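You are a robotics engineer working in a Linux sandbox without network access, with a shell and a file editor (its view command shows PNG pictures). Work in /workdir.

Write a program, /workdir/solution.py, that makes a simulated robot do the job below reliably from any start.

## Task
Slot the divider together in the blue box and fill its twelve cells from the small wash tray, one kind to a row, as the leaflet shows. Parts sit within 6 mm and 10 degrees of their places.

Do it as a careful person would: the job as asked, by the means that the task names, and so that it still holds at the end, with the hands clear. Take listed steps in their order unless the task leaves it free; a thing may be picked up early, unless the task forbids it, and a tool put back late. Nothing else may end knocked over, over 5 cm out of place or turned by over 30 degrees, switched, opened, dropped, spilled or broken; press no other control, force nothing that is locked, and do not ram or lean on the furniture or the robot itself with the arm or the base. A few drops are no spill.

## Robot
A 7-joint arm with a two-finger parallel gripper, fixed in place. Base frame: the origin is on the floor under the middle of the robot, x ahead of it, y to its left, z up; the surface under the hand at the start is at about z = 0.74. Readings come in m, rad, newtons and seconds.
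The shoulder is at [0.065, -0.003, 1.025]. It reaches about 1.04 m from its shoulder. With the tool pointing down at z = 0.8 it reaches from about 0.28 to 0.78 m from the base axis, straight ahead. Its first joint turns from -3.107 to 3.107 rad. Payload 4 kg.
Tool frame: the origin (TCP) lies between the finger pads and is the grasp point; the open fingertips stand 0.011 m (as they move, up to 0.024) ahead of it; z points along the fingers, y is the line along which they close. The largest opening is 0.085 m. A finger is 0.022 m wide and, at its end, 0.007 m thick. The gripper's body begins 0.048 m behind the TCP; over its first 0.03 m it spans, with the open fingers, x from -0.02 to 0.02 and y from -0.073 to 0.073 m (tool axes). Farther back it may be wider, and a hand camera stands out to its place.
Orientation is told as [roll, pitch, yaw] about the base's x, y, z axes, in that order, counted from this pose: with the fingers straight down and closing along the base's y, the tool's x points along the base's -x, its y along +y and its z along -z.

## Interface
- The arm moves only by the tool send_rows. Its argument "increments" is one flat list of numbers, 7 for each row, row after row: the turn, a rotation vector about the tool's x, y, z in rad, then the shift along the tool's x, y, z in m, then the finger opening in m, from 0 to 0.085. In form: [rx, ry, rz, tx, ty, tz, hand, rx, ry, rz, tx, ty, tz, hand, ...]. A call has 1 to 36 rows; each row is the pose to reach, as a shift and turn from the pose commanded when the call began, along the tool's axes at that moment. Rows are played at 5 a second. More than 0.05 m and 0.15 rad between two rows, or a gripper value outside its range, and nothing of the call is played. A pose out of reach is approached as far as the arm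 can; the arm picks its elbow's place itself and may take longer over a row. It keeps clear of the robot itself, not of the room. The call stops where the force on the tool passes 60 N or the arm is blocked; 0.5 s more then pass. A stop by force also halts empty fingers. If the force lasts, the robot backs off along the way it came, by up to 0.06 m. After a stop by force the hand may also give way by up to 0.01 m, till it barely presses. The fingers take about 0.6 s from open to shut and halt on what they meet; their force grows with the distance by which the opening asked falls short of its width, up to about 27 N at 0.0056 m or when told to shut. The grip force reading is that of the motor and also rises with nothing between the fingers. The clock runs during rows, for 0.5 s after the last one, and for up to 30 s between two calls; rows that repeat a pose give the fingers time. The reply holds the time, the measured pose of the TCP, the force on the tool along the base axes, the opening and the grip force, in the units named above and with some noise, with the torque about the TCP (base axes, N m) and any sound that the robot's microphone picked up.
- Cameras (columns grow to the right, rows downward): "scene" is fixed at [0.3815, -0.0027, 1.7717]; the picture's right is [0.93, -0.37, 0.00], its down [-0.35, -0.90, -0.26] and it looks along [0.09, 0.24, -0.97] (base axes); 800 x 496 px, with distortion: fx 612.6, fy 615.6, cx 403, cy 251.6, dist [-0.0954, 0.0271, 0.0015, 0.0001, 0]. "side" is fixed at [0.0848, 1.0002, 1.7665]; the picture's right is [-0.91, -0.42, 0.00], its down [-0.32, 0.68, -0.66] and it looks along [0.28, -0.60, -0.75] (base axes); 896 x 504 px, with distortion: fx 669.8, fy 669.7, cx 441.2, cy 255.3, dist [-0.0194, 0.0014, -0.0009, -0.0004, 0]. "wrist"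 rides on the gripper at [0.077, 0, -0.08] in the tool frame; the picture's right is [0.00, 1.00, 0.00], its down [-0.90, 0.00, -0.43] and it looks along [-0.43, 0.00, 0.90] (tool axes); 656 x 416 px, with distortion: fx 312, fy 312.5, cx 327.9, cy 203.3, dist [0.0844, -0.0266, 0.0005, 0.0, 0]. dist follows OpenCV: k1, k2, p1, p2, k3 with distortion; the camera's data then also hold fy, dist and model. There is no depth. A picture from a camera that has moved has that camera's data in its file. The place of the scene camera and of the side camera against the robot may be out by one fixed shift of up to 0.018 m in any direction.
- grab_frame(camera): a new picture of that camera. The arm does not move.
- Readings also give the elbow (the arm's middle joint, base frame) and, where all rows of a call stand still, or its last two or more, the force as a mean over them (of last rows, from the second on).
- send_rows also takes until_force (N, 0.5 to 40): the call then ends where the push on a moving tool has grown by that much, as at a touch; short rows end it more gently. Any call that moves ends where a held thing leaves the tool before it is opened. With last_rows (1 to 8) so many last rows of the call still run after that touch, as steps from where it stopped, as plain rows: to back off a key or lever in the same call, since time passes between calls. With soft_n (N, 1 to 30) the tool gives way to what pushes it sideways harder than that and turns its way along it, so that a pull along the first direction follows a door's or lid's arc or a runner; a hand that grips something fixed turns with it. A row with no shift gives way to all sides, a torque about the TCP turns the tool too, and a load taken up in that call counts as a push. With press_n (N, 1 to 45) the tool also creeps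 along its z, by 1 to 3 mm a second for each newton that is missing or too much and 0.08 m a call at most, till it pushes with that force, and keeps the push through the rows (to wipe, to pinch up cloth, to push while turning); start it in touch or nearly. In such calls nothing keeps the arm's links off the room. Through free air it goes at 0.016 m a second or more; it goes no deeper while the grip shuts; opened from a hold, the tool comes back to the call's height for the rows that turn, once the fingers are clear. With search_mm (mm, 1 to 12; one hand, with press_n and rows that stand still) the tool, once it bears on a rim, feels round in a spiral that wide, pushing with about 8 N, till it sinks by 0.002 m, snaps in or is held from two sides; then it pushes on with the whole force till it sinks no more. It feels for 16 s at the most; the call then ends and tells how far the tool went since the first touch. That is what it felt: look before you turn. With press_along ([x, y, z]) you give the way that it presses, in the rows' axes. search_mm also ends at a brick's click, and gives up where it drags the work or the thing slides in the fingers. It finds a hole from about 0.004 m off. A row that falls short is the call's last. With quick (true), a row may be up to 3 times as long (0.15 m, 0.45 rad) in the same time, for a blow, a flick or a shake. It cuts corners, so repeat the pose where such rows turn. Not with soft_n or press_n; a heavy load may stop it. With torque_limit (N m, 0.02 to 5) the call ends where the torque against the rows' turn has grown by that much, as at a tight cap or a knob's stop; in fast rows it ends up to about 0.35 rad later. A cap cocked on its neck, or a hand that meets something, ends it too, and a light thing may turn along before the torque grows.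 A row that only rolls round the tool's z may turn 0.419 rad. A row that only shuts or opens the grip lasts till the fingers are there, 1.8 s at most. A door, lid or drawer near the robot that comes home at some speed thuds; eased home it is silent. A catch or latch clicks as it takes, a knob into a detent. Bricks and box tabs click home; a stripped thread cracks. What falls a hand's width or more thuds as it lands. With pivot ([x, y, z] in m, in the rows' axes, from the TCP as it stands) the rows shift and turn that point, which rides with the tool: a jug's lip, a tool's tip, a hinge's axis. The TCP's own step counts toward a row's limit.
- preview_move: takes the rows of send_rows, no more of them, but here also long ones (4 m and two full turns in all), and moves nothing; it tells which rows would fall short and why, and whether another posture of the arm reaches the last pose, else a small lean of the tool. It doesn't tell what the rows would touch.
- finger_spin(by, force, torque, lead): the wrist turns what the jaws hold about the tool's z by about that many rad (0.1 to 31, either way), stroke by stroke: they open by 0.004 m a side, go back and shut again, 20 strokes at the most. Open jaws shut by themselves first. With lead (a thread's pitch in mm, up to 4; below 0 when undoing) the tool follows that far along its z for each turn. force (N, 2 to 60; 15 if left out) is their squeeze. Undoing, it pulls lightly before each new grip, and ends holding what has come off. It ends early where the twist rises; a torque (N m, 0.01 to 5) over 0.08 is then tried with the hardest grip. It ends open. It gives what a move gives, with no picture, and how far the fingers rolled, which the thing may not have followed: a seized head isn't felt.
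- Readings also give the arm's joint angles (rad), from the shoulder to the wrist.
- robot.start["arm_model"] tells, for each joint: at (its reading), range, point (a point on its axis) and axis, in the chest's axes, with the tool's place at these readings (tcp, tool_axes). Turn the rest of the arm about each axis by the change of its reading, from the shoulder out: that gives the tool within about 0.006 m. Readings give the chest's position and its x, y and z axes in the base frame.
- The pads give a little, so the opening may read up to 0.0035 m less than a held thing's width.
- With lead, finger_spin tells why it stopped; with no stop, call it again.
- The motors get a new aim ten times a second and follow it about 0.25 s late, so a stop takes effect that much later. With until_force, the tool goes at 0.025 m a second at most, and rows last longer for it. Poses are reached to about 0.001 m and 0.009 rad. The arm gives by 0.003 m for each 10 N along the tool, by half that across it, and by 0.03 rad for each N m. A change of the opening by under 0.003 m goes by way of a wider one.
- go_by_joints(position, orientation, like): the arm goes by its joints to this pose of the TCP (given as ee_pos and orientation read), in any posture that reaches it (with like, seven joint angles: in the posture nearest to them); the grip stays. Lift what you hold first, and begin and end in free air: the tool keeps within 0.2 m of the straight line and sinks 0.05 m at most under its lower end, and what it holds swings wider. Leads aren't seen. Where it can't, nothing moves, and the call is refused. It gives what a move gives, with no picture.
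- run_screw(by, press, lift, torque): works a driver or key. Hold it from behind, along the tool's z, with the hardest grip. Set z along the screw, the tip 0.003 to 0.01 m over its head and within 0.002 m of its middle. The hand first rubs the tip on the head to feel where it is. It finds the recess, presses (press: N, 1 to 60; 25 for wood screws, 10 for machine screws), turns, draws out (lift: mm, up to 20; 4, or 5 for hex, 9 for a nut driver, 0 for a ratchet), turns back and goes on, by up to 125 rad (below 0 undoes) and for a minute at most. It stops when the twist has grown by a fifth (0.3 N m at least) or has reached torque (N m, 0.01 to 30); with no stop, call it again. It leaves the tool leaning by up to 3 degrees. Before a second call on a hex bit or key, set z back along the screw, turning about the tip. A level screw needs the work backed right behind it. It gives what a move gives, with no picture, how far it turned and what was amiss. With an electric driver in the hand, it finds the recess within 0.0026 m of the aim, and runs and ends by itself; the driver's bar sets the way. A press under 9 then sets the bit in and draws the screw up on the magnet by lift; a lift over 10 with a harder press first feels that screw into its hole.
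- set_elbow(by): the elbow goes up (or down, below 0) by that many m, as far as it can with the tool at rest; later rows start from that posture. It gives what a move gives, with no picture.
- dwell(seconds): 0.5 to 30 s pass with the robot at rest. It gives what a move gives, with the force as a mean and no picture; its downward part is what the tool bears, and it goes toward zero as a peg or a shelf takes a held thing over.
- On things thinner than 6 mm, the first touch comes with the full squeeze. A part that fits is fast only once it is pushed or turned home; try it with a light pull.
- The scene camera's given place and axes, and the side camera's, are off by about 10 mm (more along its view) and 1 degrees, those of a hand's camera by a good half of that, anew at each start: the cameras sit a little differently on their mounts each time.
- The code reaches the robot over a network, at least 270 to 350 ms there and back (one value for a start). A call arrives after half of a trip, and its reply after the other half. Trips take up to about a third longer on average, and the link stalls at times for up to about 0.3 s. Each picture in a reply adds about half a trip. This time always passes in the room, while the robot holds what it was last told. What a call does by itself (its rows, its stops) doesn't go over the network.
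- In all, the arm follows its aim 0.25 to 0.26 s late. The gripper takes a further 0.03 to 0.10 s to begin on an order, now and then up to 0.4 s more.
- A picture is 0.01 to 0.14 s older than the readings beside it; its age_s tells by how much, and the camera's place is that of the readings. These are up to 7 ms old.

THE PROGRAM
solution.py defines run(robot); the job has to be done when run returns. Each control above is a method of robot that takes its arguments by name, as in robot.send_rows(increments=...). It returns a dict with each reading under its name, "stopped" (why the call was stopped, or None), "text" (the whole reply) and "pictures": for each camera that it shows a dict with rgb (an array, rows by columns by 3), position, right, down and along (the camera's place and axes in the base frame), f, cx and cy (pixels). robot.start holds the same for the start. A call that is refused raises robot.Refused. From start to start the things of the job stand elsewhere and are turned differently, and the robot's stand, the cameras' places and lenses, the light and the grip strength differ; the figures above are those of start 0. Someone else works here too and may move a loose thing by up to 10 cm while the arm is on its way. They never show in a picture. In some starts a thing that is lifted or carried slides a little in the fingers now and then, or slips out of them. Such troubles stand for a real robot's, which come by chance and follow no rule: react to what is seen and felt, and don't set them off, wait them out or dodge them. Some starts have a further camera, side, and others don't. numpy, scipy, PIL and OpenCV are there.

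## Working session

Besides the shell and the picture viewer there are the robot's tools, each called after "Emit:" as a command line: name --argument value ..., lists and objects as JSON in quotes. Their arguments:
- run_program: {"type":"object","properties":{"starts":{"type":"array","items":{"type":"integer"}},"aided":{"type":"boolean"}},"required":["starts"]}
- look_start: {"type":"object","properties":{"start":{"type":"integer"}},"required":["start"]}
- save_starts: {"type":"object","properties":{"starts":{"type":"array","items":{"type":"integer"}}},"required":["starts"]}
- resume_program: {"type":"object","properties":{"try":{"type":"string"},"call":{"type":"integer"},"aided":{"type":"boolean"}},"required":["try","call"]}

Start 0 reads:
time_s: 0.0
ee_pos: [0.2704, 0.372, 1.0232]
orientation: [0.0, 0.0, 0.0]
ft_force: [-0.3, -0.1, -0.3]
moment: [0.03, 0.0, -0.01]
gripper_width: 0.0851
finger_force: 0.0
joint angles: [1.047, 0.307, -0.007, 1.566, 0.002, 1.271, 2.086]
elbow: [0.1283, 0.1067, 1.4241]
chest position: [0.0001, -0.0001, 1.0246]
chest axes: [[1.0, 0.0, 0.0], [0.0, 1.0, 0.0], [0.0, 0.0, 1.0]]
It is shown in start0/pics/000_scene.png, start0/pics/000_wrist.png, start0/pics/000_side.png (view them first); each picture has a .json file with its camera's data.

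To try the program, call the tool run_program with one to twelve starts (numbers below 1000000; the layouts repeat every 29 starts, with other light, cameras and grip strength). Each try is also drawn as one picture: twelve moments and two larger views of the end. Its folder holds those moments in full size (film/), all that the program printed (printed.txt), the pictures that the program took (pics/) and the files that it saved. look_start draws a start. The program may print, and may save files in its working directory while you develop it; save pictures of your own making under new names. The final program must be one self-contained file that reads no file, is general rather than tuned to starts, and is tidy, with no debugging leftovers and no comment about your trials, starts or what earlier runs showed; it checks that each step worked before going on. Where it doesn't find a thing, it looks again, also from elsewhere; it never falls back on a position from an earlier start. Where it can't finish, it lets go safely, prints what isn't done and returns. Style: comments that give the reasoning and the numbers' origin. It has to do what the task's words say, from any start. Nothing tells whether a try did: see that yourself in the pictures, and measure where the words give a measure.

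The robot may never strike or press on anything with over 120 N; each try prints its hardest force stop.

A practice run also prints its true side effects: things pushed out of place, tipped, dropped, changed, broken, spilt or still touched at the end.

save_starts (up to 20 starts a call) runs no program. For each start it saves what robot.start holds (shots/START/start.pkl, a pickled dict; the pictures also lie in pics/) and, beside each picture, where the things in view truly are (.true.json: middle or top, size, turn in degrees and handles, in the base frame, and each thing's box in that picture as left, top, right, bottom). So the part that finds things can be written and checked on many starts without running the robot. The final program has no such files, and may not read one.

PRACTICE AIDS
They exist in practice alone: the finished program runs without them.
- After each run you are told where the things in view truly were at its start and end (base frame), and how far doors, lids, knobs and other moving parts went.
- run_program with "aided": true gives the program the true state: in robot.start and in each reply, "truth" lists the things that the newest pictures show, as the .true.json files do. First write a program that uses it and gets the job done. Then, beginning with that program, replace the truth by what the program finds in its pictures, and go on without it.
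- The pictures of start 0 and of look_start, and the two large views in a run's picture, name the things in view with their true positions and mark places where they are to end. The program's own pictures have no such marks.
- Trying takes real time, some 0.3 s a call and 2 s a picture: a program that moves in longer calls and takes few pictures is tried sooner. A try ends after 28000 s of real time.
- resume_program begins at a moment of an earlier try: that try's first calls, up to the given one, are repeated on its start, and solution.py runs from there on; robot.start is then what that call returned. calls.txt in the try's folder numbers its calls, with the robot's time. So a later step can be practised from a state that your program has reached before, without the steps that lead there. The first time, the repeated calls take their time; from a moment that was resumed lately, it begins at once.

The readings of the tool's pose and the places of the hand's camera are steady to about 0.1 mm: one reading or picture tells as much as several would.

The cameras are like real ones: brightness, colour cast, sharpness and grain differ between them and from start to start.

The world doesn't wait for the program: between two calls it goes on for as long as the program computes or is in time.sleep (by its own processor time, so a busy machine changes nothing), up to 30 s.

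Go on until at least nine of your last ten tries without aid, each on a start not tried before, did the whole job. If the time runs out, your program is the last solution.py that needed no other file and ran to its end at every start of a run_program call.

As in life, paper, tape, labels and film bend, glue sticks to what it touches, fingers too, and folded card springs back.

```bash
cd /workdir; ls -laR . | head -50; cat start0/pics/*.json; nproc; free -g; python3 -c "import cv2,scipy,numpy;print(cv2.__version__,scipy.__version__,numpy.__version__)"
```

```text
.:
total 16
drwxr-xr-x  4 agent agent 4096 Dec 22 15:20 .
drwxr-xr-x 22 root  root  4096 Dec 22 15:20 ..
drwxr-xr-x  2 agent agent 4096 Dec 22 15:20 pics
drwxr-xr-x  3 agent agent 4096 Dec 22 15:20 start0

./pics:
total 8
drwxr-xr-x 2 agent agent 4096 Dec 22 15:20 .
drwxr-xr-x 4 agent agent 4096 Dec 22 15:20 ..

./start0:
total 12
drwxr-xr-x 3 agent agent 4096 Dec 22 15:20 .
drwxr-xr-x 4 agent agent 4096 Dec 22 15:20 ..
drwxr-xr-x 2 agent agent 4096 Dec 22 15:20 pics

./start0/pics:
total 1488
drwxr-xr-x 2 agent agent   4096 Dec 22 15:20 .
drwxr-xr-x 3 agent agent   4096 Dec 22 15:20 ..
-rw-r--r-- 1 agent agent    277 Jan  1  1970 000_scene.json
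-rw-r--r-- 1 agent agent 538967 Jan  1  1970 000_scene.png
-rw-r--r-- 1 agent agent    278 Jan  1  1970 000_side.json
-rw-r--r-- 1 agent agent 560349 Jan  1  1970 000_side.png
-rw-r--r-- 1 agent agent    270 Jan  1  1970 000_wrist.json
-rw-r--r-- 1 agent agent 398565 Jan  1  1970 000_wrist.png
{"position": [0.3815, -0.0027, 1.7717], "right": [0.9307, -0.3657, 0.0], "down": [-0.3533, -0.8993, -0.2576], "along": [0.0942, 0.2398, -0.9662], "f": 612.6, "cx": 403.0, "cy": 251.6, "fy": 615.6, "dist": [-0.0954, 0.0271, 0.0015, 0.0001, 0], "model": "radial", "age_s": 0.086}{"position": [0.0848, 1.0002, 1.7665], "right": [-0.9052, -0.425, 0.0], "down": [-0.3176, 0.6765, -0.6644], "along": [0.2824, -0.6015, -0.7473], "f": 669.8, "cx": 441.2, "cy": 255.3, "fy": 669.7, "dist": [-0.0194, 0.0014, -0.0009, -0.0004, 0], "model": "radial", "age_s": 0.072}{"position": [0.1934, 0.3719, 1.104], "right": [0.0013, 1.0, -0.0011], "down": [0.9028, -0.0007, 0.4301], "along": [0.4301, -0.0016, -0.9028], "f": 312.0, "cx": 327.9, "cy": 203.3, "fy": 312.5, "dist": [0.0844, -0.0266, 0.0005, 0.0, 0], "model": "radial", "age_s": 0.03}2
               total        used        free      shared  buff/cache   available
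Mem:               3           0           3           0           0           3
Swap:              0           0           0
4.12.0 1.16.1 2.3.5
```

View /workdir/start0/pics/000_scene.png

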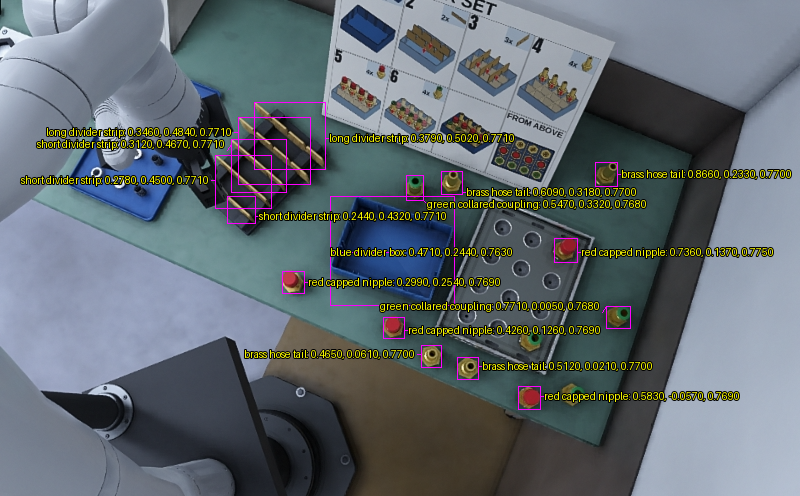

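View /workdir/start0/pics/000_wrist.png

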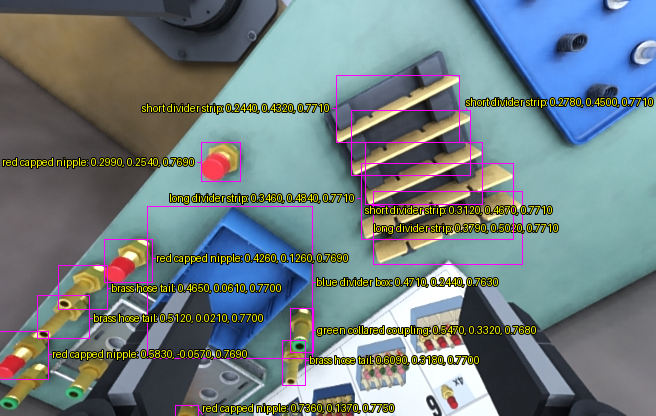

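View /workdir/start0/pics/000_side.png

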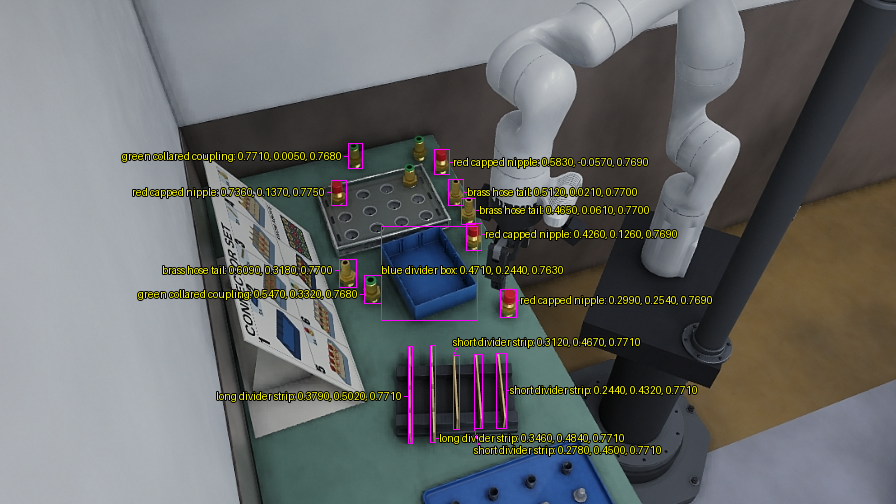

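Emit:
save_starts --starts '[0,1,2,3,4,5,6,7,8,9,10,11,12,13,14,15,16,17,18,19]'

```text
shots/0: start.pkl, pics/000_scene.true.json, pics/000_wrist.true.json, pics/000_side.true.json
shots/1: start.pkl, pics/000_scene.true.json, pics/000_wrist.true.json, pics/000_side.true.json
shots/2: start.pkl, pics/000_scene.true.json, pics/000_wrist.true.json, pics/000_side.true.json
shots/3: start.pkl, pics/000_scene.true.json, pics/000_wrist.true.json, pics/000_side.true.json
shots/4: start.pkl, pics/000_scene.true.json, pics/000_wrist.true.json, pics/000_side.true.json
shots/5: start.pkl, pics/000_scene.true.json, pics/000_wrist.true.json, pics/000_side.true.json
shots/6: start.pkl, pics/000_scene.true.json, pics/000_wrist.true.json, pics/000_side.true.json
shots/7: start.pkl, pics/000_scene.true.json, pics/000_wrist.true.json, pics/000_side.true.json
shots/8: start.pkl, pics/000_scene.true.json, pics/000_wrist.true.json, pics/000_side.true.json
shots/9: start.pkl, pics/000_scene.true.json, pics/000_wrist.true.json, pics/000_side.true.json
shots/10: start.pkl, pics/000_scene.true.json, pics/000_wrist.true.json, pics/000_side.true.json
shots/11: start.pkl, pics/000_scene.true.json, pics/000_wrist.true.json, pics/000_side.true.json
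shots/12: start.pkl, pics/000_scene.true.json, pics/000_wrist.true.json, pics/000_side.true.json
shots/13: start.pkl, pics/000_scene.true.json, pics/000_wrist.true.json, pics/000_side.true.json
shots/14: start.pkl, pics/000_scene.true.json, pics/000_wrist.true.json, pics/000_side.true.json
shots/15: start.pkl, pics/000_scene.true.json, pics/000_wrist.true.json, pics/000_side.true.json
shots/16: start.pkl, pics/000_scene.true.json, pics/000_wrist.true.json, pics/000_side.true.json
shots/17: start.pkl, pics/000_scene.true.json, pics/000_wrist.true.json, pics/000_side.true.json
shots/18: start.pkl, pics/000_scene.true.json, pics/000_wrist.true.json, pics/000_side.true.json
shots/19: start.pkl, pics/000_scene.true.json, pics/000_wrist.true.json, pics/000_side.true.json
```

Emit:
save_starts --starts '[20,21,22,23,24,25,26,27,28]'

```text
shots/20: start.pkl, pics/000_scene.true.json, pics/000_wrist.true.json, pics/000_side.true.json
shots/21: start.pkl, pics/000_scene.true.json, pics/000_wrist.true.json, pics/000_side.true.json
shots/22: start.pkl, pics/000_scene.true.json, pics/000_wrist.true.json, pics/000_side.true.json
shots/23: start.pkl, pics/000_scene.true.json, pics/000_wrist.true.json, pics/000_side.true.json
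shots/24: start.pkl, pics/000_scene.true.json, pics/000_wrist.true.json, pics/000_side.true.json
shots/25: start.pkl, pics/000_scene.true.json, pics/000_wrist.true.json, pics/000_side.true.json
shots/26: start.pkl, pics/000_scene.true.json, pics/000_wrist.true.json, pics/000_side.true.json
shots/27: start.pkl, pics/000_scene.true.json, pics/000_wrist.true.json, pics/000_side.true.json
shots/28: start.pkl, pics/000_scene.true.json, pics/000_wrist.true.json, pics/000_side.true.json
```

```bash
cd /workdir; ls shots/0 shots/0/pics; cat shots/0/pics/000_scene.true.json; echo; cat shots/0/pics/000_side.true.json; python3 -c "
import pickle
s=pickle.load(open('shots/0/start.pkl','rb'))
for k,v in s.items():
    if k!='pictures': print(k,v)
for c,p in s['pictures'].items():
    print(c,{k:(v if k!='rgb' else v.shape) for k,v in p.items()})
"
```

```text
shots/0:
pics
start.pkl

shots/0/pics:
000_scene.json
000_scene.png
000_scene.true.json
000_side.json
000_side.png
000_side.true.json
000_wrist.json
000_wrist.png
000_wrist.true.json
{"time_s": 0.0, "things": [{"name": "blue divider box", "centre": [0.471, 0.244, 0.763], "size": [0.171, 0.129, 0.046], "yaw": -40.0, "tilt": 0, "foot_top_z": [0.74, 0.786], "box": [330, 196, 454, 305]}, {"name": "long divider strip", "centre": [0.379, 0.502, 0.771], "size": [0.163, 0.003, 0.038], "yaw": -63.0, "tilt": 0, "foot_top_z": [0.752, 0.79], "box": [254, 102, 325, 169]}, {"name": "long divider strip", "centre": [0.346, 0.484, 0.771], "size": [0.163, 0.003, 0.038], "yaw": -63.0, "tilt": 0, "foot_top_z": [0.752, 0.79], "box": [238, 117, 310, 184]}, {"name": "short divider strip", "centre": [0.312, 0.467, 0.771], "size": [0.121, 0.003, 0.038], "yaw": -63.0, "tilt": 0, "foot_top_z": [0.752, 0.79], "box": [231, 139, 286, 192]}, {"name": "short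 divider strip", "centre": [0.278, 0.45, 0.771], "size": [0.121, 0.003, 0.038], "yaw": -63.0, "tilt": 0, "foot_top_z": [0.752, 0.79], "box": [215, 155, 271, 208]}, {"name": "short divider strip", "centre": [0.244, 0.432, 0.771], "size": [0.121, 0.003, 0.038], "yaw": -63.0, "tilt": 0, "foot_top_z": [0.752, 0.79], "box": [227, 196, 255, 223]}, {"name": "brass hose tail", "centre": [0.609, 0.318, 0.77], "size": [0.03, 0.035, 0.06], "yaw": 135.0, "tilt": 0, "foot_top_z": [0.74, 0.8], "box": [441, 171, 462, 194]}, {"name": "brass hose tail", "centre": [0.465, 0.061, 0.77], "size": [0.03, 0.035, 0.06], "yaw": -98.0, "tilt": 0, "foot_top_z": [0.74, 0.8], "box": [421, 345, 441, 367]}, {"name": "brass hose tail", "centre": [0.866, 0.233, 0.77], "size": [0.03, 0.035, 0.06], "yaw": 135.0, "tilt": 0, "foot_top_z": [0.74, 0.8], "box": [595, 162, 617, 186]}, {"name": "brass hose tail", "centre": [0.512, 0.021, 0.77], "size": [0.03, 0.035, 0.06], "yaw": 107.0, "tilt": 0, "foot_top_z": [0.74, 0.8], "box": [457, 357, 478, 379]}, {"name": "red capped nipple", "centre": [0.583, -0.057, 0.769], "size": [0.03, 0.035, 0.058], "yaw": 97.0, "tilt": 0, "foot_top_z": [0.74, 0.798], "box": [518, 386, 540, 409]}, {"name": "red capped nipple", "centre": [0.426, 0.126, 0.769], "size": [0.03, 0.035, 0.058], "yaw": -97.0, "tilt": 0, "foot_top_z": [0.74, 0.798], "box": [383, 317, 404, 338]}, {"name": "red capped nipple", "centre": [0.299, 0.254, 0.769], "size": [0.03, 0.035, 0.058], "yaw": 78.0, "tilt": 0, "foot_top_z": [0.74, 0.798], "box": [282, 271, 304, 293]}, {"name": "red capped nipple", "centre": [0.736, 0.137, 0.775], "size": [0.03, 0.035, 0.058], "yaw": 146.0, "tilt": 0, "foot_top_z": [0.746, 0.804], "box": [554, 238, 577, 262]}, {"name": "green collared coupling", "centre": [0.771, 0.005, 0.768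], "size": [0.03, 0.035, 0.056], "yaw": -80.0, "tilt": 0, "foot_top_z": [0.74, 0.796], "box": [606, 306, 630, 328]}, {"name": "green collared coupling", "centre": [0.547, 0.332, 0.768], "size": [0.03, 0.035, 0.056], "yaw": 98.0, "tilt": 0, "foot_top_z": [0.74, 0.796], "box": [406, 175, 423, 200]}]}
{"time_s": 0.0, "things": [{"name": "blue divider box", "centre": [0.471, 0.244, 0.763], "size": [0.171, 0.129, 0.046], "yaw": -40.0, "tilt": 0, "foot_top_z": [0.74, 0.786], "box": [381, 226, 477, 320]}, {"name": "long divider strip", "centre": [0.379, 0.502, 0.771], "size": [0.163, 0.003, 0.038], "yaw": -63.0, "tilt": 0, "foot_top_z": [0.752, 0.79], "box": [408, 346, 412, 443]}, {"name": "long divider strip", "centre": [0.346, 0.484, 0.771], "size": [0.163, 0.003, 0.038], "yaw": -63.0, "tilt": 0, "foot_top_z": [0.752, 0.79], "box": [430, 345, 435, 442]}, {"name": "short divider strip", "centre": [0.312, 0.467, 0.771], "size": [0.121, 0.003, 0.038], "yaw": -63.0, "tilt": 0, "foot_top_z": [0.752, 0.79], "box": [453, 355, 459, 429]}, {"name": "short divider strip", "centre": [0.278, 0.45, 0.771], "size": [0.121, 0.003, 0.038], "yaw": -63.0, "tilt": 0, "foot_top_z": [0.752, 0.79], "box": [474, 354, 482, 428]}, {"name": "short divider strip", "centre": [0.244, 0.432, 0.771], "size": [0.121, 0.003, 0.038], "yaw": -63.0, "tilt": 0, "foot_top_z": [0.752, 0.79], "box": [496, 353, 506, 428]}, {"name": "brass hose tail", "centre": [0.609, 0.318, 0.77], "size": [0.03, 0.035, 0.06], "yaw": 135.0, "tilt": 0, "foot_top_z": [0.74, 0.8], "box": [339, 259, 356, 287]}, {"name": "brass hose tail", "centre": [0.465, 0.061, 0.77], "size": [0.03, 0.035, 0.06], "yaw": -98.0, "tilt": 0, "foot_top_z": [0.74, 0.8], "box": [461, 198, 475, 224]}, {"name": "brass hose tail", "centre": [0.866, 0.233, 0.77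], "size": [0.03, 0.035, 0.06], "yaw": 135.0, "tilt": 0, "foot_top_z": [0.74, 0.8]}, {"name": "brass hose tail", "centre": [0.512, 0.021, 0.77], "size": [0.03, 0.035, 0.06], "yaw": 107.0, "tilt": 0, "foot_top_z": [0.74, 0.8], "box": [448, 179, 463, 205]}, {"name": "red capped nipple", "centre": [0.583, -0.057, 0.769], "size": [0.03, 0.035, 0.058], "yaw": 97.0, "tilt": 0, "foot_top_z": [0.74, 0.798], "box": [434, 149, 449, 174]}, {"name": "red capped nipple", "centre": [0.426, 0.126, 0.769], "size": [0.03, 0.035, 0.058], "yaw": -97.0, "tilt": 0, "foot_top_z": [0.74, 0.798], "box": [466, 223, 481, 250]}, {"name": "red capped nipple", "centre": [0.299, 0.254, 0.769], "size": [0.03, 0.035, 0.058], "yaw": 78.0, "tilt": 0, "foot_top_z": [0.74, 0.798], "box": [500, 289, 516, 317]}, {"name": "red capped nipple", "centre": [0.736, 0.137, 0.775], "size": [0.03, 0.035, 0.058], "yaw": 146.0, "tilt": 0, "foot_top_z": [0.746, 0.804], "box": [331, 180, 346, 205]}, {"name": "green collared coupling", "centre": [0.771, 0.005, 0.768], "size": [0.03, 0.035, 0.056], "yaw": -80.0, "tilt": 0, "foot_top_z": [0.74, 0.796], "box": [348, 143, 362, 168]}, {"name": "green collared coupling", "centre": [0.547, 0.332, 0.768], "size": [0.03, 0.035, 0.056], "yaw": 98.0, "tilt": 0, "foot_top_z": [0.74, 0.796], "box": [364, 275, 381, 303]}]}stopped None
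text time_s: 0.0
ee_pos: [0.2704, 0.372, 1.0232]
orientation: [0.0, 0.0, 0.0]
ft_force: [-0.3, -0.1, -0.3]
moment: [0.03, 0.0, -0.01]
gripper_width: 0.0851
finger_force: 0.0
joint angles: [1.047, 0.307, -0.007, 1.566, 0.002, 1.271, 2.086]
elbow: [0.1283, 0.1067, 1.4241]
chest position: [0.0001, -0.0001, 1.0246]
chest axes: [[1.0, 0.0, 0.0], [0.0, 1.0, 0.0], [0.0, 0.0, 1.0]]
time_s 0.0
ee_pos [0.2704, 0.372, 1.0232]
orientation [0.0, 0.0, 0.0]
ft_force [-0.3, -0.1, -0.3]
moment [0.03, 0.0, -0.01]
gripper_width 0.0851
finger_force 0.0
joint angles [1.047, 0.307, -0.007, 1.566, 0.002, 1.271, 2.086]
elbow [0.1283, 0.1067, 1.4241]
chest position [0.0001, -0.0001, 1.0246]
chest axes [[1.0, 0.0, 0.0], [0.0, 1.0, 0.0], [0.0, 0.0, 1.0]]
arm_model {'at': [1.0472, 0.30683, -0.00768, 1.56486, 0.00227, 1.26973, 2.08637], 'range': [[-3.05433, 3.05433], [-2.19911, 2.19911], [-3.05433, 3.05433], [0.03491, 2.53073], [-3.05433, 3.05433], [-2.04204, 2.04204], [-3.05433, 3.05433]], 'point': [[0.06, 0.0, -0.1284], [0.0647, -0.0027, 0.0], [0.1019, 0.0491, 0.2006], [0.1282, 0.1073, 0.4011], [0.2208, 0.2837, 0.3394], [0.2705, 0.3718, 0.308], [0.2704, 0.3719, 0.1405]], 'axis': [[0.0, 0.0, 1.0], [-0.866, 0.5, 0.0], [-0.151, -0.2616, -0.9533], [-0.8696, 0.4937, 0.0023], [-0.471, -0.8309, 0.2964], [-0.87, 0.4931, 0.0], [0.0, -0.0001, 1.0]], 'slides': [False, False, False, False, False, False, False], 'tcp': [0.2704, 0.3719, -0.0015], 'tool_axes': [[-1.0, 0.0, 0.0], [0.0, 1.0, 0.0002], [0.0, 0.0001, -1.0]]}
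scene {'position': array([ 0.3815, -0.0027,  1.7717]), 'right': array([ 0.9307, -0.3657,  0.    ]), 'down': array([-0.3533, -0.8993, -0.2576]), 'along': array([ 0.0942,  0.2398, -0.9662]), 'f': 612.6, 'cx': 403.0, 'cy': 251.6, 'fy': 615.6, 'dist': array([-0.0954,  0.0271,  0.0015,  0.0001,  0.    ]), 'model': 'radial', 'age_s': 0.086, 'rgb': (496, 800, 3)}
wrist {'position': array([0.1934, 0.3719, 1.104 ]), 'right': array([ 0.0013,  1.    , -0.0011]), 'down': array([ 9.028e-01, -7.000e-04,  4.301e-01]), 'along': array([ 0.4301, -0.0016, -0.9028]), 'f': 312.0, 'cx': 327.9, 'cy': 203.3, 'fy': 312.5, 'dist': array([ 0.0844, -0.0266,  0.0005,  0.    ,  0.    ]), 'model': 'radial', 'age_s': 0.03, 'rgb': (416, 656, 3)}
side {'position': array([0.0848, 1.0002, 1.7665]), 'right': array([-0.9052, -0.425 ,  0.    ]), 'down': array([-0.3176,  0.6765, -0.6644]), 'along': array([ 0.2824, -0.6015, -0.7473]), 'f': 669.8, 'cx': 441.2, 'cy': 255.3, 'fy': 669.7, 'dist': array([-0.0194,  0.0014, -0.0009, -0.0004,  0.    ]), 'model': 'radial', 'age_s': 0.072, 'rgb': (504, 896, 3)}
```

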